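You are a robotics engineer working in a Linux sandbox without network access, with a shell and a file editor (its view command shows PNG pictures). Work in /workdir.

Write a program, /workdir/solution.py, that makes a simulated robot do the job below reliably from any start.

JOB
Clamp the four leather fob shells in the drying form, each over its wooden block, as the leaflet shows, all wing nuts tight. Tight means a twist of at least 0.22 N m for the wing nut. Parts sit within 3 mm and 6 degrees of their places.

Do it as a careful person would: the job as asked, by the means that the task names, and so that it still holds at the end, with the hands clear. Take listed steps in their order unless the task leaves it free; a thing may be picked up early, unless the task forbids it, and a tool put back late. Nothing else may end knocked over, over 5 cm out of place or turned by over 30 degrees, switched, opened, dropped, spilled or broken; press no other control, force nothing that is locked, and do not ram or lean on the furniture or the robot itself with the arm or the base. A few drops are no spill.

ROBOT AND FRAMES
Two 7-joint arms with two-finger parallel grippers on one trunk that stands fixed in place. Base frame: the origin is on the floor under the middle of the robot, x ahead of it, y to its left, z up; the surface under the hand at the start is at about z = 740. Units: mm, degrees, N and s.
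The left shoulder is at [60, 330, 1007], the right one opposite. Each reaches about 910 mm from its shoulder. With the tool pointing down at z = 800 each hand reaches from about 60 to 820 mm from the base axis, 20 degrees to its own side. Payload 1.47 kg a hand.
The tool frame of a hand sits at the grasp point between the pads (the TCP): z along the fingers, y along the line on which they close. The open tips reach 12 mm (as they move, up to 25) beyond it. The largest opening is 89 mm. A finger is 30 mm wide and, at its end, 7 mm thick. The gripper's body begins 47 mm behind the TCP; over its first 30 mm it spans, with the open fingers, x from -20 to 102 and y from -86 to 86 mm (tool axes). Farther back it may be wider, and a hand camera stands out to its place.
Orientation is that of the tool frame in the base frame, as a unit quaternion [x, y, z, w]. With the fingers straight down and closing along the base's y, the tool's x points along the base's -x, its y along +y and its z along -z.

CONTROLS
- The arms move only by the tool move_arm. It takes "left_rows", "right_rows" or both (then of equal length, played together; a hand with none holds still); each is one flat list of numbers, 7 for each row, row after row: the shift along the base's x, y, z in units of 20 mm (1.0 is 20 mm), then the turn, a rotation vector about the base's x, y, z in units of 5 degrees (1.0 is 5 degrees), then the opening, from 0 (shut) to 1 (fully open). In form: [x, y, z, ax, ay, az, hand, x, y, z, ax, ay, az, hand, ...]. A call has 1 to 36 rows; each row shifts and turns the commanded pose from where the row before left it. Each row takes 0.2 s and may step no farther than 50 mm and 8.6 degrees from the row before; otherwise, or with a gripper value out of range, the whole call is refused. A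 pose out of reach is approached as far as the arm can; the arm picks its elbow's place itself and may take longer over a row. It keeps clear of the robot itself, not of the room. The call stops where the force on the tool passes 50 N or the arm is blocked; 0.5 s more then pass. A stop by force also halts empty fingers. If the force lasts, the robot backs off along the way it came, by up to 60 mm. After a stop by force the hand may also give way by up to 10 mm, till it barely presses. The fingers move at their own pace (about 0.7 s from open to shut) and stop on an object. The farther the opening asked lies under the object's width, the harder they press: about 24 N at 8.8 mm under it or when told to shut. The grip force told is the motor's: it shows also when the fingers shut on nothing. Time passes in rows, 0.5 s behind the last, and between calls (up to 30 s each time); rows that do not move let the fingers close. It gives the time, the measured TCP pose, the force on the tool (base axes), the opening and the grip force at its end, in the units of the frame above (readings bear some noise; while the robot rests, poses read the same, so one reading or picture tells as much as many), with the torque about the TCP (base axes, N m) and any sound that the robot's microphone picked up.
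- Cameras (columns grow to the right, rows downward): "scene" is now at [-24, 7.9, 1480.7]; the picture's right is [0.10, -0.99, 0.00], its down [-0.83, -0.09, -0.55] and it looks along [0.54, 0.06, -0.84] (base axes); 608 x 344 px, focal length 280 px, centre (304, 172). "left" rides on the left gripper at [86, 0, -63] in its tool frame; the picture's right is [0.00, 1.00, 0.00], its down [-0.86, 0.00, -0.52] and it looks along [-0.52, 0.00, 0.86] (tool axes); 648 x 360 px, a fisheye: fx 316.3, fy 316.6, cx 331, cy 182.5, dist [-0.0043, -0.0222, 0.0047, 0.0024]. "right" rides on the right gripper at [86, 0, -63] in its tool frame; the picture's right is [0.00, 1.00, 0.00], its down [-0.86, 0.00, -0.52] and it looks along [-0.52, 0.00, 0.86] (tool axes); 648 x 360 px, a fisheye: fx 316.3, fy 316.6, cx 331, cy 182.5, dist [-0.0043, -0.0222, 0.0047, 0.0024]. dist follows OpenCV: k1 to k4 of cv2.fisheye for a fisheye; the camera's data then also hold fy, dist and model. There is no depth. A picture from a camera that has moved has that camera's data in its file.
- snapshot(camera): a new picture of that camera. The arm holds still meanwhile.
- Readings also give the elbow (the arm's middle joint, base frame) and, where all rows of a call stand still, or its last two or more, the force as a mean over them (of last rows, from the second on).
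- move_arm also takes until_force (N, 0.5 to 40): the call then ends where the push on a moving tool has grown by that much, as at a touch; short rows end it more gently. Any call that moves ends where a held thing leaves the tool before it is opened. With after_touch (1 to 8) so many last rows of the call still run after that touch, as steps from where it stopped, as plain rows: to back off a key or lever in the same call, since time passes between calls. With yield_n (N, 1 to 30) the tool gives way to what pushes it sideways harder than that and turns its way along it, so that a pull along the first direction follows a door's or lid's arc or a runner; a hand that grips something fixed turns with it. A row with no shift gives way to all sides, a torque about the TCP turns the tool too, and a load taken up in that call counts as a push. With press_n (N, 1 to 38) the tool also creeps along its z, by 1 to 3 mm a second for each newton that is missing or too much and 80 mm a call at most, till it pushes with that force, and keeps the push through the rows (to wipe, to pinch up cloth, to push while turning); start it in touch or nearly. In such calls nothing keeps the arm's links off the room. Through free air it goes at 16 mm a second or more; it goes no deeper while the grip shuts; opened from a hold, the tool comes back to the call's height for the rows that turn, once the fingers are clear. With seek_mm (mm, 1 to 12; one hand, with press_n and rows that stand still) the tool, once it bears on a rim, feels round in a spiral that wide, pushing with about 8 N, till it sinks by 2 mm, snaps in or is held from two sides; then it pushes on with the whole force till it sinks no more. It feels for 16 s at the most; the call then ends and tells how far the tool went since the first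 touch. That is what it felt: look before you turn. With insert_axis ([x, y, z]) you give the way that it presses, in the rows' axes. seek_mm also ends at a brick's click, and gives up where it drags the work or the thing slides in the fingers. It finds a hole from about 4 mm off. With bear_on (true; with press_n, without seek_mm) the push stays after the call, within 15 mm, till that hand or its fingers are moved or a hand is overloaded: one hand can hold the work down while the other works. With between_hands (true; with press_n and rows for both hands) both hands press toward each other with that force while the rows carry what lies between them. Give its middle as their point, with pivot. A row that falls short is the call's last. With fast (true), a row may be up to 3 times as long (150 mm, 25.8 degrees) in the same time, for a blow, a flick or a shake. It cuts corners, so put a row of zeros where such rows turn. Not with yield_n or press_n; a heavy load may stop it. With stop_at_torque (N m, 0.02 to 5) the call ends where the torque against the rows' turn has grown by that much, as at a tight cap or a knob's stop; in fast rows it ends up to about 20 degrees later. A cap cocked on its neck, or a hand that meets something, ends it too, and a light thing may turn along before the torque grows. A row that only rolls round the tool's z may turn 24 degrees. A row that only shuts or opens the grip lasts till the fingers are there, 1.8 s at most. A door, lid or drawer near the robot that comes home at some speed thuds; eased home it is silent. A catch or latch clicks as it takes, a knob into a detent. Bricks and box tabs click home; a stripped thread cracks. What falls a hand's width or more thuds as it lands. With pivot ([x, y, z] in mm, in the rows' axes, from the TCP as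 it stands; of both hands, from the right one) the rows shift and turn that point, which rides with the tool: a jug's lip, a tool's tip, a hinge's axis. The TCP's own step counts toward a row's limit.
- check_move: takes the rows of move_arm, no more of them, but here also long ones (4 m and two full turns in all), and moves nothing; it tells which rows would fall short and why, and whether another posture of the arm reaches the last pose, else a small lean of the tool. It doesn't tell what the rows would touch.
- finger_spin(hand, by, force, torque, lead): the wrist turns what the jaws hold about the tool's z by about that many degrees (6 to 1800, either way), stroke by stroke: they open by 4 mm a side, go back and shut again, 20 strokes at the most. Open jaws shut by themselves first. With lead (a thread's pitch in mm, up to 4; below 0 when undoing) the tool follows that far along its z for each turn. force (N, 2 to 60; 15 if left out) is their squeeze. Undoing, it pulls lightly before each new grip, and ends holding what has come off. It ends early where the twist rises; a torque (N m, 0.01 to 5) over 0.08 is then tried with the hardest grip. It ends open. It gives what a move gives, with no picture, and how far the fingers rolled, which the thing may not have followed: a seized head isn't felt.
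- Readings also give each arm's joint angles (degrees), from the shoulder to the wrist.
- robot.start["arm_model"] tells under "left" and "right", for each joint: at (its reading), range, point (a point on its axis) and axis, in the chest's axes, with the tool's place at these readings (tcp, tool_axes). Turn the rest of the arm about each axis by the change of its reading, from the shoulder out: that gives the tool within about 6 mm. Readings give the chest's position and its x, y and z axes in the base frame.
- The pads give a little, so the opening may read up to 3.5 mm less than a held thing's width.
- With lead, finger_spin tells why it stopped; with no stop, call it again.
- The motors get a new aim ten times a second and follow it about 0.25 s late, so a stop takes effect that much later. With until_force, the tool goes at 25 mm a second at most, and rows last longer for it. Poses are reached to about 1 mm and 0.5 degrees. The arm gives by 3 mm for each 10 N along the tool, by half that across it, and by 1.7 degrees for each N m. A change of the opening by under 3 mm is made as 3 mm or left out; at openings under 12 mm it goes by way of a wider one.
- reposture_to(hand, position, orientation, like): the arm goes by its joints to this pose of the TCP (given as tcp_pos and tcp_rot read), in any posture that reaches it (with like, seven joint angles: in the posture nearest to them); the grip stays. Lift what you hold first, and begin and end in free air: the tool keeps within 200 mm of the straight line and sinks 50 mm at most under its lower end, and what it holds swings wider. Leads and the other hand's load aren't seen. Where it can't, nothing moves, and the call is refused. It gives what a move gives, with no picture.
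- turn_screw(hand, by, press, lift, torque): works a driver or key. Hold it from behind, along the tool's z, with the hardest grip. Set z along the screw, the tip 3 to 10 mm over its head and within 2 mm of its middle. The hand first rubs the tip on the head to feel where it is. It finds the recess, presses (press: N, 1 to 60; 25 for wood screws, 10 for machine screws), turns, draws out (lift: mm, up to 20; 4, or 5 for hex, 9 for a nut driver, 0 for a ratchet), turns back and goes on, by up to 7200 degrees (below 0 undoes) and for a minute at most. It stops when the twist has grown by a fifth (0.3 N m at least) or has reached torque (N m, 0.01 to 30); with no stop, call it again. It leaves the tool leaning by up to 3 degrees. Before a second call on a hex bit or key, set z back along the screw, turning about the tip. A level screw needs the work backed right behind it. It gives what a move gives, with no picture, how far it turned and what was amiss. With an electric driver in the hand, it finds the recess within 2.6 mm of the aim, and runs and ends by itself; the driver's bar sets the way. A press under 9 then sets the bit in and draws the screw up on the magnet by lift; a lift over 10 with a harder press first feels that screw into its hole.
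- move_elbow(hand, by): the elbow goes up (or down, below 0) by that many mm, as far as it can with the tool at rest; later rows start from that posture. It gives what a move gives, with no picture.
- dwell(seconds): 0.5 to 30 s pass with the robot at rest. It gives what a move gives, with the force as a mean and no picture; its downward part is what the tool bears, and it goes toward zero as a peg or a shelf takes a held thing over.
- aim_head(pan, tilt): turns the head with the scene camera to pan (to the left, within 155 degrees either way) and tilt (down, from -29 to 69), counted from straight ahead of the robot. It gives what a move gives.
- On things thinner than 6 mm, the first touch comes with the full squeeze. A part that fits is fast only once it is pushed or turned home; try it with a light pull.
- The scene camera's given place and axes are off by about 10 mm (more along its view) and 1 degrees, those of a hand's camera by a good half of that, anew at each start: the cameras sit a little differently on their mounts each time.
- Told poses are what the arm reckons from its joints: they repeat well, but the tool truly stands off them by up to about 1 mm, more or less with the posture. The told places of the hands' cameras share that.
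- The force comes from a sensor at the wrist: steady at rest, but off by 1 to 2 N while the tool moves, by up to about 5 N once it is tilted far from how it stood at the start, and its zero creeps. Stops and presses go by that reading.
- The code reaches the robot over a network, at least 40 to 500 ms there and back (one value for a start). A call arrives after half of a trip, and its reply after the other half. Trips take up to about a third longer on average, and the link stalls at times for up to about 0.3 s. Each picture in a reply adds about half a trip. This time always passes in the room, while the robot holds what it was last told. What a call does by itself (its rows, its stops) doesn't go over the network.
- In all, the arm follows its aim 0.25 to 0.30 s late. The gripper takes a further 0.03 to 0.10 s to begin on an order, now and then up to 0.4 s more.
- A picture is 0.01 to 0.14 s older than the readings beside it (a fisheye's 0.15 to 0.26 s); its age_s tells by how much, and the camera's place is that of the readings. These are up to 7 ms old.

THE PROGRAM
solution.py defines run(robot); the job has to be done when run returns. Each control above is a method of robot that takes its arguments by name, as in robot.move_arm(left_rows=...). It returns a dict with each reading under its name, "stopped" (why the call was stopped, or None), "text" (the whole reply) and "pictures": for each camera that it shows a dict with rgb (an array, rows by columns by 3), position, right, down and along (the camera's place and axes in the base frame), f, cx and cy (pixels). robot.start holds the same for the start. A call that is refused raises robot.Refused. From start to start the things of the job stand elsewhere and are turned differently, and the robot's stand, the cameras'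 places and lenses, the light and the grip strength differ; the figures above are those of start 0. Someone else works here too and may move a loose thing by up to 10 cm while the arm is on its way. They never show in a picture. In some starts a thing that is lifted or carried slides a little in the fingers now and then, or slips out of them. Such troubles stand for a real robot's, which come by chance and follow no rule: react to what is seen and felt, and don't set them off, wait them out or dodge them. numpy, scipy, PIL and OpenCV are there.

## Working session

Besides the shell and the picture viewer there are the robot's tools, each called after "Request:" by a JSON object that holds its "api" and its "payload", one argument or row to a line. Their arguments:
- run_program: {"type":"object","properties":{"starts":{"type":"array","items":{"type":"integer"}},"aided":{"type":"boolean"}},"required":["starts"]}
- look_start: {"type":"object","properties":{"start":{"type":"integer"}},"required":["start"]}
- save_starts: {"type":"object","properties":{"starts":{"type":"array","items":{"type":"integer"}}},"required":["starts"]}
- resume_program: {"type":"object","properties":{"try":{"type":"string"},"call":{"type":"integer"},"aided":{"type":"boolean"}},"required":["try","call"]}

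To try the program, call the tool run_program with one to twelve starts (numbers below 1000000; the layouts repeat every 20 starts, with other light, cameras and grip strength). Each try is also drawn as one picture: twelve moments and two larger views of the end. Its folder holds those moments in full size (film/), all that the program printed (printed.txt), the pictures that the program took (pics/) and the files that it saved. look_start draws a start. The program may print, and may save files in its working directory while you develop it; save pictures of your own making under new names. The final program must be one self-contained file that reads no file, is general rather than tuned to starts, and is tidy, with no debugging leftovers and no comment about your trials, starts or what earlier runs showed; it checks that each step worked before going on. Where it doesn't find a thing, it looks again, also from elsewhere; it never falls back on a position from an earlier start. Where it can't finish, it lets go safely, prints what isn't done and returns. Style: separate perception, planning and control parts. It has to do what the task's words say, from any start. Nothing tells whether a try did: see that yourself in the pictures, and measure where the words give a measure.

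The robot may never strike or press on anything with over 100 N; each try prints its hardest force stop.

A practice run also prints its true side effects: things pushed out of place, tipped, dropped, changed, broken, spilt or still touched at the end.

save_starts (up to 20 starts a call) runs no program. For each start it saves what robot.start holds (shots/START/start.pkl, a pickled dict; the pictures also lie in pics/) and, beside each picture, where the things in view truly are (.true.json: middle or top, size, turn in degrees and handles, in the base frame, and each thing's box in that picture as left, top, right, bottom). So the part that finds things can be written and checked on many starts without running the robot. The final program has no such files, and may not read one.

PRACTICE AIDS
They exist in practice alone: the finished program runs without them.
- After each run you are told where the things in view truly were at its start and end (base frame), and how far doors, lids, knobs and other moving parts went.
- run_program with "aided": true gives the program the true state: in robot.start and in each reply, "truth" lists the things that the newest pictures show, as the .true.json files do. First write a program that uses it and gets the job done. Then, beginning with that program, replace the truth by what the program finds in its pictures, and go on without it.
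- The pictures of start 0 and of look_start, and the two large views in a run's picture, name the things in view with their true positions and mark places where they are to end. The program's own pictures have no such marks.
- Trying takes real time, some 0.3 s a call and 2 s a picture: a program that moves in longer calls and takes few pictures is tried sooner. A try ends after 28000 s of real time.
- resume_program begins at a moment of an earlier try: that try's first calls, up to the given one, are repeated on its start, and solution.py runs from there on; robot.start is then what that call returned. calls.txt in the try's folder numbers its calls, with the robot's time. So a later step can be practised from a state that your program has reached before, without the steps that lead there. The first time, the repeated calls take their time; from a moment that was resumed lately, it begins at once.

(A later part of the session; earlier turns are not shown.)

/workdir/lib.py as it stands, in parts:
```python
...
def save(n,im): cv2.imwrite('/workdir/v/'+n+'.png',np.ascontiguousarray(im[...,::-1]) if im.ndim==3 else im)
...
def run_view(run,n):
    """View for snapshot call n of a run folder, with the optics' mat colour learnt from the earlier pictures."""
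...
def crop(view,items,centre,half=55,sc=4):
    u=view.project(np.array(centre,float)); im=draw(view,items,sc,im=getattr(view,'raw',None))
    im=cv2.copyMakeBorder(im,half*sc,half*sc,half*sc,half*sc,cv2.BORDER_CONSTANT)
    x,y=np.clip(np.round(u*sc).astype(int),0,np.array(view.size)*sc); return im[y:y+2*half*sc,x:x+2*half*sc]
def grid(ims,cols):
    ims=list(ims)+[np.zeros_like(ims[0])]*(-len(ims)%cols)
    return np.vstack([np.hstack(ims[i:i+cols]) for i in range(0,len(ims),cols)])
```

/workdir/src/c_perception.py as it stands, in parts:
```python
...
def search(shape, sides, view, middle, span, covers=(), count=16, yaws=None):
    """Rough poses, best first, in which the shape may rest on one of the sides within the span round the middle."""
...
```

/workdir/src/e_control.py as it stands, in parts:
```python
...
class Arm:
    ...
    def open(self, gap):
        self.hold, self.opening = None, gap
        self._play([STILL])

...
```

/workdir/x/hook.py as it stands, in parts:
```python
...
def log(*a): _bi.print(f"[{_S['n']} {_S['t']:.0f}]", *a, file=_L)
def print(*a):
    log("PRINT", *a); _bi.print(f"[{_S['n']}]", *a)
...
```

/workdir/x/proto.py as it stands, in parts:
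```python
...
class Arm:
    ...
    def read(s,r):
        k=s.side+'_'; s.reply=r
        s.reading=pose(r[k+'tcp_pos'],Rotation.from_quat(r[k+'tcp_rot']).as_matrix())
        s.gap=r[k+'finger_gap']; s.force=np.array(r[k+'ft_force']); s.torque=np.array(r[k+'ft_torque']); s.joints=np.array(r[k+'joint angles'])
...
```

```bash
cd /workdir; grep -n "== install wing nut" -A42 runs/013_start100/log.txt | head -62 | cut -c1-210; cat > t40.py <<'E'
exec(open('lib.py').read())
ims=[]
for run,n,c in [('013_start100',370,(601,-291,748)),('013_start100',382,(601,-291,748)),('013_start100',393,(607,-290,748)),('013_start100',405,(619,-298,748)),('013_start100',418,(672,-328,748)),('013_start100',430,(678,-335,748))]:
    v=run_view(run,n); ims.append(crop(v,[],c,half=80,sc=2))
save('a',grid(ims,3))
E
python3 t40.py
```

```text
611:[318 518] == install wing nut [108.  45.] real 1193
612-[318 518] == examine wing nut [108.  45.] real 1193
613-[318 518] grasp right [ 588.  -273.7  760.3] tw 50 ln 13 w 38.0/54 cost 83.2 det 1
614-[319 521]    . move_arm r 7  [ 513.6 -242.7  814.7] tw 45.1 ln 0.5 gap 88.8 F [-0.3, 0.3, -0.2] T [-0.05, -0.05, 0.0] q7 -5.7 
615-[320 521]    . snapshot right
616-[321 522]    . move_arm r 3  [ 576.  -284.2  813.6] tw 51.0 ln 0.1 gap 88.8 F [-0.4, 0.4, -0.2] T [-0.05, -0.06, 0.0] q7 -13.6 
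617-[322 522]    . snapshot right
618-[322 522] identify wing nut c[ 579.9 -279.1  744.1] yaw -33.8 tilt 91.5 q0.91 d0.80 v1.00 -> wing nut c[ 579.4 -281.8  748. ] yaw -32.3 tilt 91.0 q0.79 d0.80 v1.00  TRUE brass washer [580.0, -154.0, 771.0] 
619-[322 522] grasp right [ 587.7 -276.6  764.1] tw 52 ln 15 w 38.0/54 cost 69.8 det 1
620-[322 522] == take real 1201
621-[323 527]    . move_arm r 5  [ 591.5 -280.   786.1] tw 52.5 ln 14.7 gap 54.0 F [0.0, 0.4, 0.3] T [-0.07, -0.01, 0.01] q7 -25.2 
622-[324 530]    . move_arm r 8 {'until_force': 5} [ 588.9 -277.3  769.3] tw 52.2 ln 14.5 gap 53.6 F [-0.6, 0.6, 1.3] T [-0.08, 0.03, 0.0] q7 -24.3 stopped in row 8 (right hand): the force on the tool changed b
623-[325 531]    . move_arm r 2  [ 588.9 -277.3  771.7] tw 52.2 ln 14.7 gap 54.0 F [0.2, 0.4, 0.1] T [-0.06, 0.03, 0.01] q7 -24.3 
624-[326 532]    . move_arm r 1  [ 589.3 -276.3  774.9] tw 52.2 ln 14.6 gap 26.4 F [0.3, 1.5, 5.1] T [-0.13, -0.07, 0.01] q7 -24.4 
625-[326 532] SETBACK in take the fingers closed to 26 mm, not 38 mm
626-[326 532] PRINT Trying again, as the fingers closed to 26 mm, not 38 mm.
627-[326 532] == recover wing nut [108.  45.] real 1210
628-[327 534]    . move_arm r 1  [ 589.2 -276.4  774.8] tw 52.2 ln 14.6 gap 37.2 F [0.0, 0.6, -0.1] T [-0.1, 0.0, 0.01] q7 -24.4 
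629-[328 535]    . move_arm r 5  [ 588.  -277.6  816.5] tw 52.2 ln 14.9 gap 37.2 F [0.1, 0.6, 0.0] T [-0.09, 0.02, 0.01] q7 -25.3 
630-[328 535] miss [ 1.2  1.2  3.3  0.1 -0.4 -0. ]
631-[328 535] == survey [ 590.5 -276.   774.9]
632-[329 540]    . move_arm r 20  [ 590.3 -273.5  907.8] tw -95.9 ln 17.9 gap 88.8 F [-0.6, 0.0, 0.3] T [0.01, -0.09, 0.03] q7 125.4 
633-[329 540] miss [-1.   0.5 -0.9 -0.1 -0.1 -0.1]
634-[330 540]    . snapshot right
635-[330 540] spot wing nut [ 585. -284.  745.] t87 m0.83; wing nut [ 463. -360.  757.] t1 m0.83; wing nut [ 399. -360.  757.] t2 m0.81
636-[330 540] == examine wing nut [108.  45.] real 1221
637-[330 540] grasp right [ 591.4 -277.5  760.4] tw 49 ln 6 w 38.0/54 cost 70.7 det 1
638-[331 546]    . move_arm r 20  [ 641.4 -332.1  814.2] tw 55.2 ln 0.3 gap 88.8 F [-0.7, 0.1, 0.1] T [-0.01, -0.12, -0.01] q7 -22.8 
639-[332 546]    . snapshot right
640-[333 548]    . move_arm r 3  [ 580.7 -289.5  814.9] tw 50.8 ln 0.3 gap 88.8 F [-0.6, 0.2, -0.2] T [-0.03, -0.09, -0.01] q7 -14.6 
641-[334 548]    . snapshot right
642-[334 548] identify wing nut c[ 584.9 -283.9  744.6] yaw -34.9 tilt 87.1 q0.91 d0.80 v1.00 -> wing nut c[ 585.9 -285.3  748.8] yaw -32.6 tilt 89.8 q0.75 d0.80 v1.00  TRUE brass washer [580.0, -154.0, 771.0] 
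643-[334 548] grasp right [ 594.2 -280.1  764.6] tw 52 ln 15 w 38.0/54 cost 91.9 det 1
644-[334 548] == take real 1232
645-[335 552]    . move_arm r 5  [ 597.7 -283.4  785.7] tw 52.4 ln 14.8 gap 54.0 F [-0.4, 0.3, 0.2] T [-0.06, -0.06, -0.01] q7 -26.4 
646-[336 555]    . move_arm r 8 {'until_force': 5} [ 595.5 -280.4  769.5] tw 52.2 ln 14.3 gap 54.0 F [-0.1, 1.4, 1.7] T [-0.05, -0.06, 0.02] q7 -25.2 stopped in row 8 (right hand): the force on the tool changed
647-[337 556]    . move_arm r 2  [ 594.9 -281.   771.6] tw 52.2 ln 14.6 gap 54.0 F [-0.2, 0.5, 0.1] T [-0.08, -0.04, 0.0] q7 -25.6 
648-[338 557]    . move_arm r 1  [ 595.8 -279.8  775.2] tw 52.2 ln 14.5 gap 26.0 F [0.0, 1.3, 5.7] T [-0.09, -0.03, 0.01] q7 -25.6 
649-[338 557] SETBACK in take the fingers closed to 26 mm, not 38 mm
650-[338 557] PRINT Trying again, as the fingers closed to 26 mm, not 38 mm.
651-[338 557] == recover wing nut [108.  45.] real 1242
652-[339 559]    . move_arm r 1  [ 595.9 -280.   775.7] tw 52.1 ln 14.6 gap 36.8 F [-0.1, 0.0, 1.6] T [-0.06, -0.08, -0.01] q7 -25.6 
653-[340 561]    . move_arm r 5  [ 594.7 -280.8  816.3] tw 52.3 ln 14.6 gap 36.8 F [-0.1, 0.5, -0.2] T [-0.08, -0.02, 0.0] q7 -26.3 
```

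View /workdir/v/a.png

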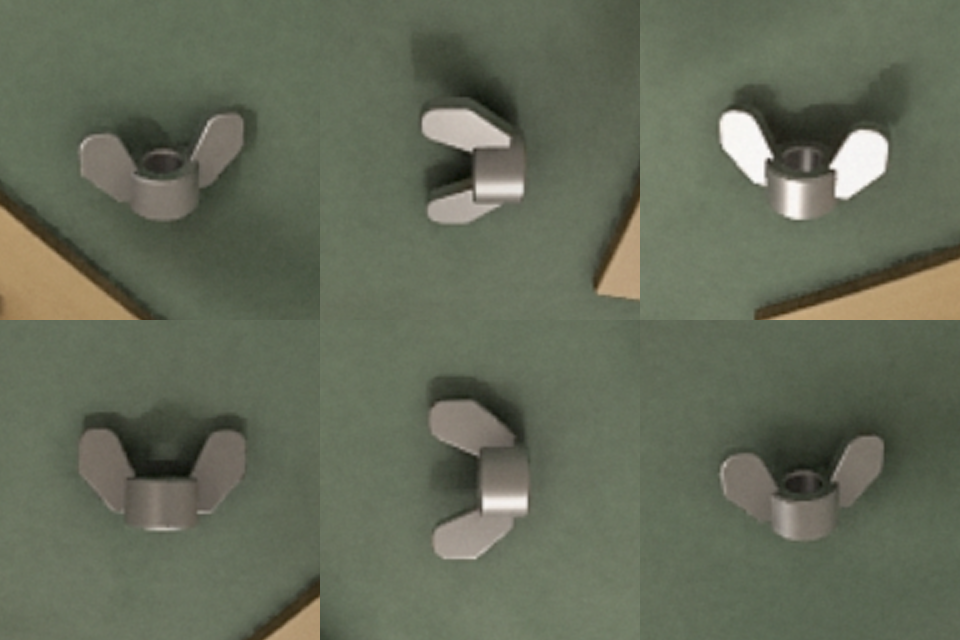

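```bash
cd /workdir/runs; python3 - <<'E'
import re,glob
for d in sorted(glob.glob('013_start1*')):
    L=open(d+'/log.txt').read().split('\n')
    for i,l in enumerate(L):
        if '== take' in l and 'wing nut' in L[i-2]+L[i-3]+L[i-4] and 'identify wing' in ''.join(L[i-4:i]):
            idl=[x for x in L[i-4:i] if 'identify' in x][-1]
            m=re.search(r'-> wing nut c\[(.*?)\] yaw (\S+) tilt (\S+) q(\S+)',idl)
            if not m: continue
            g=re.search(r'grasp (\w).*\] (tw.*)',L[i-1])
            ev=[]
            for x in L[i+1:i+60]:
                if '== examine' in x or '== screw' in x or '== install' in x: break
                if 'SETBACK' in x: ev.append(x.split('SETBACK in ')[1][:55])
                if "until_force': 5" in x and 'stopped' in x: ev.append('touch')
                if '== put_down' in x: ev.append('PD')
                if '== insert' in x: ev.append('INS')
            if float(m[3])>20 or ev!=['INS']: print(d[-3:],l.split()[0],m[1],'t',m[3],'q',m[4],g[1],g[2],ev)
E
```

```text
100 [322  579.4 -281.8  748.  t 91.0 q 0.79 r tw 52 ln 15 w 38.0/54 cost 69.8 det 1 ['touch', 'take the fingers closed to 26 mm, not 38 mm']
100 [334  585.9 -285.3  748.8 t 89.8 q 0.75 r tw 52 ln 15 w 38.0/54 cost 91.9 det 1 ['touch', 'take the fingers closed to 26 mm, not 38 mm']
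100 [346  593.6 -290.9  748.3 t 89.7 q 0.76 r tw 49 ln 14 w 38.0/54 cost 123.0 det 1 ['touch', 'take the fingers closed to 26 mm, not 38 mm']
100 [358  598.1 -294.2  747.8 t 90.1 q 0.77 r tw 50 ln 29 w 38.0/54 cost 145.0 det 2 ['touch', 'take the fingers closed to 15 mm, not 38 mm']
100 [370  601.1 -291.2  748.1 t 89.5 q 0.76 r tw 48 ln 14 w 38.0/54 cost 162.9 det 1 ['touch', 'take the fingers closed to 0 mm, not 38 mm']
100 [382  602.  -289.5  749.1 t 90.6 q 0.66 r tw -80 ln 0 w 22.1/38 cost 190.3 det 3 ['take the fingers closed to 16 mm, not 22 mm']
100 [393  607.8 -290.6  748.5 t 87.0 q 0.72 r tw -28 ln 15 w 38.0/54 cost 75.0 det 1 ['touch', 'take the fingers closed to 20 mm, not 38 mm']
100 [405  619.2 -298.5  748.1 t 123.3 q 0.74 r tw -54 ln 30 w 38.0/54 cost 80.3 det 1 ['PD', 'follow the wing nut slipped out of the fingers']
100 [418  672.5 -328.   748.5 t 91.2 q 0.81 r tw 23 ln 13 w 38.0/54 cost 184.7 det 1 ['touch', 'take the fingers closed to 26 mm, not 38 mm']
100 [430  678.  -335.5  748.5 t 88.5 q 0.78 r tw 23 ln 15 w 38.0/54 cost 94.5 det 1 ['touch', 'take the fingers closed to 26 mm, not 38 mm']
101 [386  557.7 -418.   746.6 t 88.2 q 0.73 r tw -84 ln 0 w 38.0/54 cost 60.6 det 1 ['PD']
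101 [477  394.5 -517.1  748.  t 91.5 q 0.72 r tw 147 ln 0 w 38.0/54 cost 81.9 det 1 ['PD']
102 [302  488.2 -271.6  754.1 t 87.2 q 0.73 r tw -21 ln 15 w 38.0/54 cost 84.4 det 1 ['touch', 'take the fingers closed to 27 mm, not 38 mm']
102 [389  487.7 -280.2  754.1 t 88.0 q 0.77 r tw -22 ln 33 w 38.0/54 cost 92.8 det 1 ['PD']
102 [527  391.3 -344.3  748.9 t 91.0 q 0.78 r tw 61 ln 0 w 22.2/38 cost 198.3 det 3 ['take the fingers closed to 12 mm, not 22 mm']
103 [445  664.  -305.1  746.9 t 88.1 q 0.75 r tw -100 ln 0 w 38.0/54 cost 60.1 det 1 ['PD', 'follow the right arm fell short (stopped in row 36 (rig', 'follow the right arm fell short (stopped in row 3 (righ', 'follow the right arm fell short (stopped in row 2 (righ']
103 [460  717.5 -253.5  746.4 t 89.1 q 0.80 r tw -149 ln 14 w 38.0/54 cost 82.2 det 1 ['touch', 'take the fingers closed to 26 mm, not 38 mm']
103 [472  722.7 -258.   746.7 t 89.6 q 0.78 r tw -148 ln 33 w 38.0/54 cost 100.6 det 1 ['touch', 'take the fingers closed to 0 mm, not 38 mm']
103 [484  727.7 -254.   746.9 t 89.4 q 0.79 r tw -153 ln 14 w 38.0/54 cost 110.1 det 1 ['touch', 'take the fingers closed to 27 mm, not 38 mm']
103 [496  731.6 -258.5  745.7 t 89.7 q 0.69 r tw -155 ln 33 w 38.0/54 cost 130.1 det 1 ['touch', 'take something is under the fingers']
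103 [506  731.5 -258.5  746.2 t 89.4 q 0.77 r tw -155 ln 14 w 38.0/54 cost 138.8 det 1 ['touch', 'take the fingers closed to 27 mm, not 38 mm']
103 [518  735.3 -262.7  746.9 t 89.1 q 0.80 r tw -155 ln 33 w 38.0/54 cost 149.9 det 1 ['touch', 'take the fingers closed to 0 mm, not 38 mm']
103 [530  738.  -257.9  745.9 t 118.5 q 0.77 r tw -166 ln 1 w 38.0/54 cost 141.3 det 2 ['PD']
103 [542  688.8 -218.2  746.8 t 87.8 q 0.78 r tw -78 ln 14 w 38.0/54 cost 79.8 det 1 ['touch', 'PD']
103 [555  440.3 -343.4  748.3 t 91.2 q 0.78 r tw 151 ln 1 w 38.0/54 cost 86.4 det 1 ['touch', 'PD']
104 [471  428.5 -209.   753.9 t 90.3 q 0.73 l tw 147 ln 15 w 38.0/54 cost 91.6 det 1 ['touch', 'PD']
104 [560  450.6 -298.6  748.1 t 89.6 q 0.76 r tw -30 ln 0 w 38.0/54 cost 64.2 det 1 ['PD']
106 [294  477.5 -109.1  749.1 t 90.8 q 0.75 l tw 64 ln 0 w 38.0/46 cost 64.0 det 1 ['PD']
106 [547  511.6 -293.   754.1 t 87.1 q 0.76 r tw -63 ln 33 w 38.0/54 cost 81.9 det 1 ['PD']
107 [366  329.5 -158.4  747.7 t 89.2 q 0.70 l tw -21 ln 1 w 38.0/54 cost 69.7 det 1 ['touch', 'PD']
107 [555  673.2 -348.8  747.5 t 91.0 q 0.65 r tw -165 ln 1 w 38.0/54 cost 76.5 det 1 ['PD']
108 [292 626.1 -96.3 747.7 t 89.5 q 0.74 r tw -104 ln 0 w 38.0/54 cost 60.2 det 1 ['PD']
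108 [386  388.1 -117.6  749.  t 90.1 q 0.74 l tw -106 ln 1 w 38.0/54 cost 60.6 det 1 ['PD']
108 [862 644.  173.3 772.4 t 176.8 q 0.55 l tw 62 ln 3 w 38.0/54 cost 131.4 det 2 ['touch', 'PD', 'follow the wing nut slipped out of the fingers']
108 [876 469.9  63.8 785.6 t 1.0 q 0.71 l tw -58 ln 1 w 38.0/54 cost 1.1 det 0 ['INS', 'follow the wing nut slipped out of the fingers']
108 [892 588.3  99.3 783.4 t 1.6 q 0.63 l tw -70 ln 2 w 38.0/54 cost 0.9 det 0 ['INS', 'follow the left arm fell short (stopped in row 3 (left ', 'follow the wing nut slipped out of the fingers']
108 [911 556.6 150.6 784.  t 1.9 q 0.59 l tw 120 ln 2 w 38.0/54 cost 1.5 det 0 ['INS', 'insert the form was not seen', 'follow the wing nut slipped out of the fingers']
109 [297  341.2 -113.   748.8 t 90.0 q 0.75 l tw 49 ln 1 w 38.0/54 cost 60.5 det 1 ['PD']
109 [624  392.  -369.8  748.9 t 91.5 q 0.76 r tw -20 ln 1 w 38.0/54 cost 187.7 det 3 ['PD']
109 [636  605.8 -135.3  748.  t 91.0 q 0.75 r tw 117 ln 13 w 38.0/54 cost 79.1 det 1 ['touch', 'PD', 'follow the wing nut slipped out of the fingers']
109 [651  741.7 -350.7  747.8 t 89.1 q 0.71 r tw 5 ln 16 w 38.0/54 cost 79.1 det 1 ['touch', 'take the fingers closed to 0 mm, not 38 mm']
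109 [663  739.2 -360.6  748.4 t 88.6 q 0.78 r tw -15 ln 14 w 38.0/54 cost 71.1 det 1 ['touch', 'take the fingers closed to 26 mm, not 38 mm']
109 [675  737.7 -365.   748.7 t 88.8 q 0.76 r tw -16 ln 14 w 38.0/54 cost 94.7 det 1 ['touch', 'take the fingers closed to 26 mm, not 38 mm']
109 [687  736.3 -369.4  748.7 t 88.0 q 0.76 r tw -19 ln 14 w 38.0/54 cost 119.3 det 1 ['touch', 'PD']
110 [450  317.1 -248.5  748.1 t 91.7 q 0.72 r tw 73 ln 15 w 38.0/54 cost 71.2 det 1 ['touch', 'take the fingers closed to 26 mm, not 38 mm']
110 [463  323.1 -248.1  747.9 t 92.3 q 0.70 r tw 73 ln 33 w 38.0/54 cost 97.0 det 1 ['touch', 'take the fingers closed to 0 mm, not 38 mm']
110 [476  318.6 -253.5  748.1 t 90.9 q 0.72 r tw 87 ln 15 w 38.0/54 cost 71.6 det 1 ['touch', 'PD']
110 [578  408.7 -472.5  748.2 t 88.1 q 0.73 r tw -22 ln 1 w 38.0/54 cost 64.9 det 1 ['PD']
```

```bash
cd /workdir/runs; python3 - <<'E'
import re,glob
for s in (101,106,107,108,109,110):
    L=open(f'013_start{s}/log.txt').read().split('\n')
    i0=[i for i,l in enumerate(L) if '== tighten' in l][0]
    print('-----',s)
    row=''
    for i,l in enumerate(L[i0:],i0):
        if '== screw' in l: print(row); m=re.search(r'\[(\d+) (\d+)\] == screw wing nut \[(.*?)\] (\S+)',l); row=f"{m[1]} {m[2]}s [{m[3].replace(' ','').replace('.',' ')}] {m[4]}:"
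        m=re.search(r'\] nut \[.* (\S+)\] yaw (\S+) tilt \S+ q(\S+)',l)
        if m: row+=f" <z{m[1]} y{float(m[2])%180:.0f} q{m[3]}>"
        m=re.search(r"stop_at_torque.*gap (\S+) F \[(.*?)\] T \[.*, (\S+)\] q7",l)
        if m: row+=f" g{m[1]} T{m[3]}"
        m=re.search(r"\] stroke (\S+) (\w)",l)
        if m: row+=f" {m[1]}{m[2]}"
        if 'SETBACK' in l: row+=' !!'+l.split('SETBACK in ')[1][:40]
    print(row)
E
```

```text
----- 101

642 1238s [108 45 ] 0.12: <z17.8 y138 q0.83> g38.0 T0.04 38F g38.0 T0.03 179F g38.0 T-0.01 180F <z16.2 y101 q0.84> g38.0 T-0.05 133T <z15.5 y148 q0.80>
669 1305s [-108 -45 ] 0.12: <z17.2 y164 q0.77> g38.0 T0.06 36F g38.0 T0.13 179F g38.0 T-0.07 6T <z16.3 y124 q0.71>
690 1350s [108 -45 ] 0.12: <z18.6 y0 q0.75> g38.0 T0.0 78F g38.0 T0.02 180F g38.0 T0.02 179F <z16.1 y102 q0.83> g38.0 T-0.05 108T <z16.6 y175 q0.68>
717 1414s [-108 45 ] 0.12: <z17.6 y14 q0.71> g38.0 T0.02 71F g38.0 T0.04 180F g38.0 T-0.06 104T <z16.1 y19 q0.67>
738 1463s [108 45 ] 0.33: <z15.9 y148 q0.78> g38.0 T-0.16 23T <z15.7 y130 q0.82>
749 1480s [-108 -45 ] 0.33: g38.0 T-0.21 63T <z16.8 y66 q0.62>
760 1503s [108 -45 ] 0.33: <z16.6 y175 q0.66> g36.1 T-0.11 72F g3.9 T-0.05 50T !!sight_nut a wing nut is not seen on its 
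804 1598s [108 -45 ] 0.33: g38.0 T-0.18 18T <z16.7 y129 q0.81>
815 1620s [-108 45 ] 0.33: <z16.2 y19 q0.66> g38.0 T-0.2 49T <z16.3 y151 q0.76>
826 1640s [108 45 ] 0.33: <z16.1 y130 q0.81> g38.0 T-0.25 6T <z15.8 y125 q0.81>
837 1655s [-108 -45 ] 0.33: <z16.6 y66 q0.64> g8.5 T0.35 117F !!stroke the fingers closed to 4 mm, not 3
850 1685s [-108 -45 ] 0.33: !!sight_nut a wing nut is not seen on its 
859 1696s [-108 -45 ] 0.33: <z16.7 y37 q0.64> g3.9 T-0.16 86T !!sight_nut a wing nut is not seen on its 
874 1724s [-108 -45 ] 0.33: <z16.7 y40 q0.65> g4.4 T0.31 91F !!stroke the fingers closed to 4 mm, not 3
----- 106

637 1036s [108 45 ] 0.12: <z17.7 y6 q0.69> g38.1 T0.03 136F g38.1 T0.04 180F g38.1 T-0.05 113T <z16.4 y118 q0.83>
658 1084s [-108 -45 ] 0.12: <z17.4 y138 q0.79> g38.1 T0.04 73F g38.1 T-0.08 149T <z16.9 y97 q0.79>
674 1116s [108 -45 ] 0.12: <z17.8 y122 q0.78> g38.1 T0.04 77F g38.1 T0.04 180F g38.1 T-0.11 99T <z16.4 y128 q0.73>
695 1159s [-108 45 ] 0.12: <z17.2 y70 q0.66> g38.1 T0.04 180F g38.1 T-0.08 20T <z16.7 y50 q0.63>
711 1189s [108 45 ] 0.33: <z17.1 y119 q0.82> g4.0 T0.1 69F !!stroke the fingers closed to 4 mm, not 3
724 1214s [108 45 ] 0.33: <z17.4 y63 q0.50> !!stroke the fingers closed to 4 mm, not 3
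732 1223s [108 45 ] 0.33: <z17.2 y52 q0.53> !!stroke the fingers closed to 4 mm, not 3
740 1233s [108 45 ] 0.33: <z17.3 y62 q0.52> !!stroke the fingers closed to 4 mm, not 3
----- 107

654 1037s [108 45 ] 0.12: <z17.9 y171 q0.72> g38.0 T0.01 50F g38.0 T0.03 180F g38.0 T0.03 180F <z16.4 y120 q0.85> g38.0 T-0.06 152T
682 1099s [-108 -45 ] 0.12: g38.0 T0.06 124F g38.0 T-0.07 160T
699 1137s [108 -45 ] 0.12: <z18.2 y128 q0.82> g38.0 T0.05 72F g38.0 T0.02 180F g38.0 T-0.02 179F <z16.3 y57 q0.78> g38.0 T-0.06 46T <z16.5 y11 q0.62>
726 1188s [-108 45 ] 0.12: <z17.5 y153 q0.78> g38.0 T0.04 54F g38.0 T-0.08 78T <z16.9 y21 q0.62>
742 1213s [108 45 ] 0.33: <z16.3 y148 q0.81> g38.0 T-0.26 20T <z16.1 y129 q0.81>
754 1230s [-108 -45 ] 0.33: <z16.6 y98 q0.79> g38.0 T0.19 21F g38.0 T-0.23 33T <z16.8 y43 q0.61>
771 1258s [108 -45 ] 0.33: <z16.3 y10 q0.63> g38.0 T-0.23 44T <z16.2 y147 q0.72>
782 1273s [-108 45 ] 0.33: <z16.4 y21 q0.63> g38.0 T-0.13 47T <z16.7 y155 q0.78>
793 1288s [108 45 ] 0.33: <z16.7 y129 q0.64> g38.0 T-0.23 5T <z16.6 y123 q0.64>
805 1306s [-108 -45 ] 0.33: g38.0 T-0.24 29T <z17.1 y16 q0.68>
817 1326s [108 -45 ] 0.33: <z16.2 y147 q0.73> g38.0 T-0.16 1T <z16.4 y148 q0.72>
828 1338s [-108 45 ] 0.33: <z16.7 y155 q0.77> g38.0 T-0.23 22T
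839 1352s [108 45 ] 0.33: <z16.9 y123 q0.64> g38.0 T-0.26 2T <z16.9 y122 q0.64>
851 1371s [-108 -45 ] 0.33: g38.0 T-0.24 13T
863 1389s [108 -45 ] 0.33: <z16.3 y148 q0.70> g38.0 T-0.33 2T <z16.5 y148 q0.72>
874 1401s [-108 45 ] 0.33: <z16.9 y134 q0.80> g38.0 T-0.22 9T <z17.2 y128 q0.81>
----- 108

638 1038s [108 45 ] 0.12: <z18.6 y60 q0.70> g38.0 T0.06 177F g38.0 T-0.01 180F g38.0 T0.05 154T <z15.9 y89 q0.75>
659 1093s [-108 -45 ] 0.12: <z17.4 y82 q0.62> g38.0 T0.08 182F g38.0 T-0.05 116T <z17.2 y144 q0.79>
675 1130s [108 -45 ] 0.12: <z17.9 y139 q0.81> g38.0 T0.03 79F g38.0 T0.05 180F g38.0 T-0.07 77T <z16.6 y163 q0.75>
696 1171s [-108 45 ] 0.12: <z16.8 y83 q0.63> g38.0 T-0.08 165T <z17.1 y99 q0.81>
707 1192s [108 45 ] 0.33: g38.0 T-0.16 23T <z16.4 y72 q0.74>
718 1206s [-108 -45 ] 0.33: <z17.4 y144 q0.78> g38.0 T-0.19 48T <z17.2 y99 q0.82>
729 1224s [108 -45 ] 0.33: <z16.6 y163 q0.71> g38.0 T-0.2 47T <z16.5 y119 q0.81>
740 1240s [-108 45 ] 0.33: <z17.2 y99 q0.78> g38.0 T0.17 16F g38.0 T-0.19 28T <z16.7 y60 q0.62>
756 1263s [108 45 ] 0.33: <z17.1 y72 q0.61> g4.0 T-0.14 88T !!sight_nut a wing nut is not seen on its 
826 1396s [108 45 ] 0.33: <z17.1 y72 q0.64> g4.0 T-0.16 102T !!sight_nut a wing nut is not seen on its  !!follow the wing nut slipped out of the f !!follow the wing nut slipped out of the f !!follow the left arm fell short (stopped  !!follow the wing nut slipped out of the f !!insert the form was not seen !!follow the wing nut slipped out of the f
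----- 109

778 1600s [108 45 ] 0.12: <z17.8 y143 q0.77> g38.1 T0.05 94F g38.1 T0.04 180F g38.1 T0.06 180F <z16.1 y50 q0.71> g38.1 T-0.03 82T
805 1668s [-108 -45 ] 0.12: <z17.5 y137 q0.80> g38.1 T0.06 73F g38.1 T-0.06 145T
821 1707s [108 -45 ] 0.12: <z18.1 y118 q0.83> g38.1 T0.02 73F g38.1 T0.02 180F g38.1 T-0.1 97T <z16.6 y129 q0.81>
842 1761s [-108 45 ] 0.12: <z17.8 y116 q0.83> g38.1 T0.02 48F g38.1 T0.06 180F g38.1 T-0.06 13T <z16.8 y56 q0.70>
863 1806s [108 45 ] 0.33: <z16.2 y148 q0.78> g38.1 T-0.2 23T <z16.4 y130 q0.82>
874 1826s [-108 -45 ] 0.33: <z17.1 y100 q0.81> g38.1 T0.21 36F g38.1 T-0.24 30T <z16.8 y42 q0.67>
890 1855s [108 -45 ] 0.33: <z16.6 y128 q0.80> g38.1 T-0.15 46T <z16.2 y87 q0.80>
901 1877s [-108 45 ] 0.33: <z16.9 y56 q0.65> g38.1 T-0.15 53T <z16.6 y5 q0.68>
912 1900s [108 45 ] 0.33: <z16.4 y130 q0.82> g4.3 T0.24 79F !!stroke the fingers closed to 4 mm, not 3
925 1927s [108 45 ] 0.33: !!sight_nut a wing nut is not seen on its 
934 1939s [108 45 ] 0.33: <z16.4 y144 q0.73> g4.0 T0.18 93F !!stroke the fingers closed to 4 mm, not 3
947 1970s [108 45 ] 0.33: !!sight_nut a wing nut is not seen on its 
----- 110

669 1424s [108 45 ] 0.12: <z18.4 y62 q0.74> g38.0 T0.03 138F g38.0 T0.05 180F g38.0 T-0.05 130T <z15.8 y154 q0.78>
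691 1491s [-108 -45 ] 0.12: <z16.9 y125 q0.69> g38.0 T0.01 179F g38.0 T-0.06 33T <z16.4 y93 q0.58>
707 1535s [108 -45 ] 0.12: <z17.7 y175 q0.79> g38.0 T0.05 69F g38.0 T0.01 180F g38.0 T-0.09 67T <z16.9 y38 q0.66>
728 1584s [-108 45 ] 0.12: <z17.5 y63 q0.71> g38.0 T0.03 181F g38.0 T-0.08 38T <z16.8 y24 q0.68>
745 1625s [108 45 ] 0.33: <z15.9 y154 q0.79> g38.0 T-0.18 29T <z15.9 y129 q0.83>
757 1650s [-108 -45 ] 0.33: <z16.4 y94 q0.61> g38.0 T-0.23 57T <z16.5 y38 q0.63>
768 1676s [108 -45 ] 0.33: g38.0 T-0.22 44T <z16.6 y177 q0.73>
779 1696s [-108 45 ] 0.33: <z16.7 y24 q0.66> g38.0 T-0.2 57T <z16.9 y150 q0.79>
791 1722s [108 45 ] 0.33: g38.0 T-0.27 6T <z15.9 y124 q0.82>
803 1744s [-108 -45 ] 0.33: <z16.7 y38 q0.63> g38.0 T-0.25 22T <z16.7 y17 q0.70>
814 1764s [108 -45 ] 0.33: <z16.6 y177 q0.68> g4.0 T0.14 67T !!sight_nut a wing nut is not seen on its 
829 1789s [108 -45 ] 0.33: <z16.9 y21 q0.65> g38.0 T-0.21 17T <z16.5 y6 q0.67>
840 1812s [-108 45 ] 0.33: <z16.8 y150 q0.79> g38.0 T-0.25 19T <z16.9 y132 q0.82>
852 1835s [108 45 ] 0.33: <z16.2 y124 q0.82> g36.9 T0.02 20F g4.0 T-0.12 61T !!sight_nut a wing nut is not seen on its 
873 1874s [108 45 ] 0.33: <z16.3 y133 q0.83> g38.0 T-0.24 5T
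884 1895s [-108 -45 ] 0.33: <z16.9 y17 q0.66> g4.0 T0.15 70F !!stroke the fingers closed to 4 mm, not 3
897 1923s [-108 -45 ] 0.33: !!sight_nut a wing nut is not seen on its 
906 1935s [-108 -45 ] 0.33: <z16.4 y37 q0.63> g38.0 T-0.23 35T <z16.6 y4 q0.70>
917 1960s [108 -45 ] 0.33: <z16.6 y6 q0.65> g4.4 T0.44 80F !!stroke the fingers closed to 4 mm, not 3
930 1987s [108 -45 ] 0.33: !!sight_nut a wing nut is not seen on its 
939 2000s [108 -45 ] 0.33: g4.0 T0.22 93F !!stroke the fingers closed to 4 mm, not 3
952 2033s [108 -45 ] 0.33: !!sight_nut a wing nut is not seen on its 
```

```bash
cd /workdir/runs; grep -v "^\[[0-9]* [0-9]*\]    \." 013_start104/log.txt | grep -v "bias\|miss\|PRINT Trying" | awk -F'[][ ]' '$2>=575' | cut -c1-200 | head -90
```

```text
[577 1138] == insert wing nut [-108.   45.] real 3692
[579 1141] held [-0.   0.1  0.5  0.2  1.1  0.1] q0.84 d0.80 v0.82 [671.4 214.4 815.6]  TRUE wing nut [671.0, 214.0, 815.0] yaw 55.0 tilt 2
[579 1141] form True [-0.2 -1.  -0.1  0.1] [629.1 102.1 756.1] yaw -94.4 tilt 0.0 q0.95 v0.63
[579 1141] stud [-0.4  0.2  0. ] q0.63 v1.00
[584 1148] held [ 0.   0.1 -0.  -0.2 -0.7  0.6] q0.84 d0.80 v0.82 [681.9 206.8 792.3]  TRUE wing nut [682.0, 207.0, 791.0] yaw 55.0 tilt 0
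[584 1148] lower True [-0.1  0.3  1.   0.5  0.4 -0.6]
[587 1152] form True [-0.1  0.4 -0.2  0.1] [629.  102.5 756. ] yaw -94.4 tilt 0.0 q0.96 v0.72
[587 1152] home True wing nut [ -0.3  -0.5   0.1  -0.3   0.4 -30.7] m0.79  TRUE wing nut [682.0, 207.0, 791.0] yaw 55.0 tilt 0
[587 1152] == screw wing nut [-108.   45.] 0.12 17.8 real 3737
[590 1156] form True [-0.2 -0.1  0.6  0. ] [628.8 102.5 756.5] yaw -94.4 tilt 0.0 q0.91 v0.56
[590 1156] nut [-108.3   44.5   24.4] yaw 149.3 tilt 0.0 q0.83 [ 0.4  0.  27.7]  TRUE wing nut [682.0, 207.0, 791.0] yaw 55.0 tilt 0
[595 1164] stroke 66 False
[600 1174] stroke 180 False
[605 1185] stroke 180 False
[606 1185] form True [ 0.1  0.3 -0.2  0. ] [629.  102.7 756.4] yaw -94.4 tilt 0.0 q0.95 v0.32
[606 1185] nut [-108.2   44.8   23. ] yaw 83.5 tilt 0.0 q0.84 [-0.1  0.1 28.5]  TRUE wing nut [682.0, 207.0, 790.0] yaw -11.0 tilt 0
[611 1195] stroke 180 False
[616 1206] stroke 181 False
[621 1215] stroke 180 False
[622 1215] form True [ 0.  -0.3  0.2  0. ] [629.  102.4 756.5] yaw -94.3 tilt 0.0 q0.95 v0.31
[622 1215] nut [-108.4   44.8   20.9] yaw -96.1 tilt 0.0 q0.83 [-0.2  0.3 30.1]  TRUE wing nut [681.0, 207.0, 788.0] yaw 169.0 tilt 0
[627 1226] stroke 181 False
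[632 1236] stroke 179 False
[637 1247] stroke 181 False
[638 1247] form True [-0.2  0.4 -0.3  0.1] [628.8 102.8 756.2] yaw -94.2 tilt 0.0 q0.94 v0.31
[638 1247] nut [-108.3   44.7   19.1] yaw 82.8 tilt 0.0 q0.84 [-0.  -0.1 33.1]  TRUE wing nut [681.0, 207.0, 786.0] yaw -11.0 tilt 0
[643 1258] stroke 180 False
[648 1267] stroke 180 False
[650 1270] screwed 1868
[650 1270] == review real 4408
[652 1272] form True [ 0.1 -0.1  0.  -0. ] [628.9 102.7 756.2] yaw -94.3 tilt 0.0 q0.91 v0.80
[652 1272] home True wing nut [-0.1 -1.2 -6.1 -0.3 -0.7 74.5] m0.66  TRUE brass washer [665.0, -9.0, 771.0] yaw 68.0 tilt 0
[652 1272] home True wing nut [-0.7 -0.5 -6.2  1.3  1.2 82.7] m0.82  TRUE wing nut [591.0, 214.0, 785.0] yaw 168.0 tilt 0
[652 1272] home True wing nut [-0.3 -0.3 -6.1 -0.   0.2 61.7] m0.61  TRUE brass washer [575.0, -2.0, 771.0] yaw 99.0 tilt 0
[652 1272] home True wing nut [-0.4 -0.4 -6.4  0.4  1.  83.7] m0.78  TRUE wing nut [681.0, 207.0, 785.0] yaw -11.0 tilt 0
[652 1272] == tighten real 4412
[652 1272] == install wing nut [108.  45.] real 4412
[652 1272] == screw wing nut [108.  45.] 0.12 real 4412
[655 1281] form True [-0.2 -0.1  0.5  0. ] [628.7 102.6 756.7] yaw -94.3 tilt 0.0 q0.93 v0.37
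[655 1281] nut [108.   44.3  18. ] yaw 76.4 tilt 0.0 q0.71 [-0.6  0.8 34.2]  TRUE wing nut [664.0, -8.0, 784.0] yaw -19.0 tilt 0
[660 1296] stroke 192 False
[665 1311] stroke 102 True
[666 1311] form True [-0.6  0.3 -0.2  0.2] [628.1 102.9 756.5] yaw -94.1 tilt 0.0 q0.95 v0.34
[666 1311] nut [107.9  43.6  16.3] yaw 143.3 tilt 0.0 q0.84 [-1.1  0.2 36.3]  TRUE wing nut [664.0, -8.0, 783.0] yaw 49.0 tilt 0
[668 1315] screwed 293
[668 1315] == install wing nut [-108.  -45.] real 4695
[668 1315] == screw wing nut [-108.  -45.] 0.12 real 4695
[671 1323] form True [ 1.  -0.5  0.5 -0. ] [629.1 102.3 756.9] yaw -94.1 tilt 0.0 q0.93 v0.33
[671 1323] nut [-108.5  -45.2   17.5] yaw -97.7 tilt 0.0 q0.65 [-1.   1.4 34.8]  TRUE wing nut [591.0, 214.0, 785.0] yaw 168.0 tilt 0
[676 1339] stroke 180 False
[681 1355] stroke 102 True
[682 1355] form True [-0.3  0.6 -0.7 -0.1] [628.9 103.  756.3] yaw -94.3 tilt 0.0 q0.92 v0.38
[682 1355] nut [-108.   -46.    17.1] yaw -18.9 tilt 0.0 q0.81 [-1.4  0.2 35.2]  TRUE wing nut [591.0, 214.0, 784.0] yaw -113.0 tilt 0
[684 1359] screwed 282
[684 1359] == install wing nut [108. -45.] real 4991
[684 1359] == screw wing nut [108. -45.] 0.12 real 4991
[687 1364] form True [-0.1 -0.2  0.3 -0.1] [628.7 102.8 756.5] yaw -94.3 tilt 0.0 q0.97 v0.28
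[687 1364] nut [108.1 -45.8  18.6] yaw -117.5 tilt 0.0 q0.72 [-1.  -0.7 33.6]  TRUE wing nut [574.0, -1.0, 785.0] yaw 148.0 tilt 0
[692 1380] stroke 180 False
[697 1397] stroke 180 False
[702 1409] stroke 60 True
[703 1409] form True [-0.5  0.1 -0.1  0.1] [628.2 102.8 756.5] yaw -94.3 tilt 0.0 q0.90 v0.47
[703 1409] nut [108.2 -46.1  16.6] yaw -177.2 tilt 0.0 q0.73 [ 0.1  0.2 35.8]  TRUE brass washer [574.0, -1.0, 771.0] yaw 99.0 tilt 0
[705 1413] screwed 420
[705 1413] == install wing nut [-108.   45.] real 5295
[705 1413] == screw wing nut [-108.   45.] 0.12 real 5295
[708 1419] form True [ 1.   0.1  0.3 -0.1] [629.3 102.9 756.7] yaw -94.3 tilt 0.0 q0.95 v0.34
[708 1419] nut [-107.9   44.3   17.9] yaw 82.9 tilt 0.0 q0.69 [ 0.1  0.3 34.2]  TRUE wing nut [681.0, 207.0, 785.0] yaw -11.0 tilt 0
[713 1433] stroke 180 False
[718 1445] stroke 59 True
[719 1445] form True [-0.1 -0.3 -0.4  0. ] [629.1 102.7 756.4] yaw -94.3 tilt 0.0 q0.88 v0.44
[719 1445] nut [-107.7   44.    16.9] yaw -155.3 tilt 0.0 q0.72 [-0.6  0.2 35.8]  TRUE wing nut [681.0, 207.0, 784.0] yaw 111.0 tilt 0
[721 1449] screwed 239
[721 1449] == install wing nut [108.  45.] real 5470
[721 1449] == screw wing nut [108.  45.] 0.33 real 5470
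[725 1459] form True [-0.9  0.9 -0.4  0.1] [628.2 103.5 756. ] yaw -94.2 tilt 0.0 q0.96 v0.34
[725 1459] nut [108.   43.8  16.6] yaw 143.5 tilt 0.0 q0.82 [-1.  -1.1 36.3]  TRUE brass washer [665.0, -8.0, 770.0] yaw 67.0 tilt 0
[730 1468] stroke 21 False
[735 1481] stroke 75 True
[736 1481] form True [-0.2 -0.8 -0.2  0.1] [628.1 102.8 755.8] yaw -94.1 tilt 0.0 q0.93 v0.50
[736 1481] SETBACK in sight_nut a wing nut is not seen on its stud
[738 1485] == install wing nut [108.  45.] real 5588
[738 1485] == examine wing nut [108.  45.] real 5588
[738 1485] grasp right [664.   -8.1 804.2] tw 15 ln 0 w 38.0/54 cost 6.0 det 0
[742 1489] identify wing nut c[664.   -8.1 783. ] yaw -46.4 tilt 0.0 q1.00 d1.00 v1.00 -> wing nut c[664.5  -8.1 785.2] yaw 43.1 tilt 1.4 q0.55 d0.80 v1.00  TRUE brass washer [664.0, -8.0, 770.0] yaw 
[742 1489] home True wing nut [ -0.3  -0.5  -5.7   0.4   1.4 -42.8] m0.51  TRUE brass washer [664.0, -8.0, 770.0] yaw 67.0 tilt 0
[742 1489] == screw wing nut [108.  45.] 0.33 real 5596
[745 1498] form True [ 0.2  0.3  0.1 -0.1] [628.3 103.1 755.9] yaw -94.2 tilt 0.0 q0.96 v0.29
[745 1498] nut [107.8  43.9  16.5] yaw 136.8 tilt 0.0 q0.82 [-1.   0.3 35.9]  TRUE wing nut [664.0, -8.0, 783.0] yaw 43.0 tilt 0
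[750 1512] stroke 101 True
```

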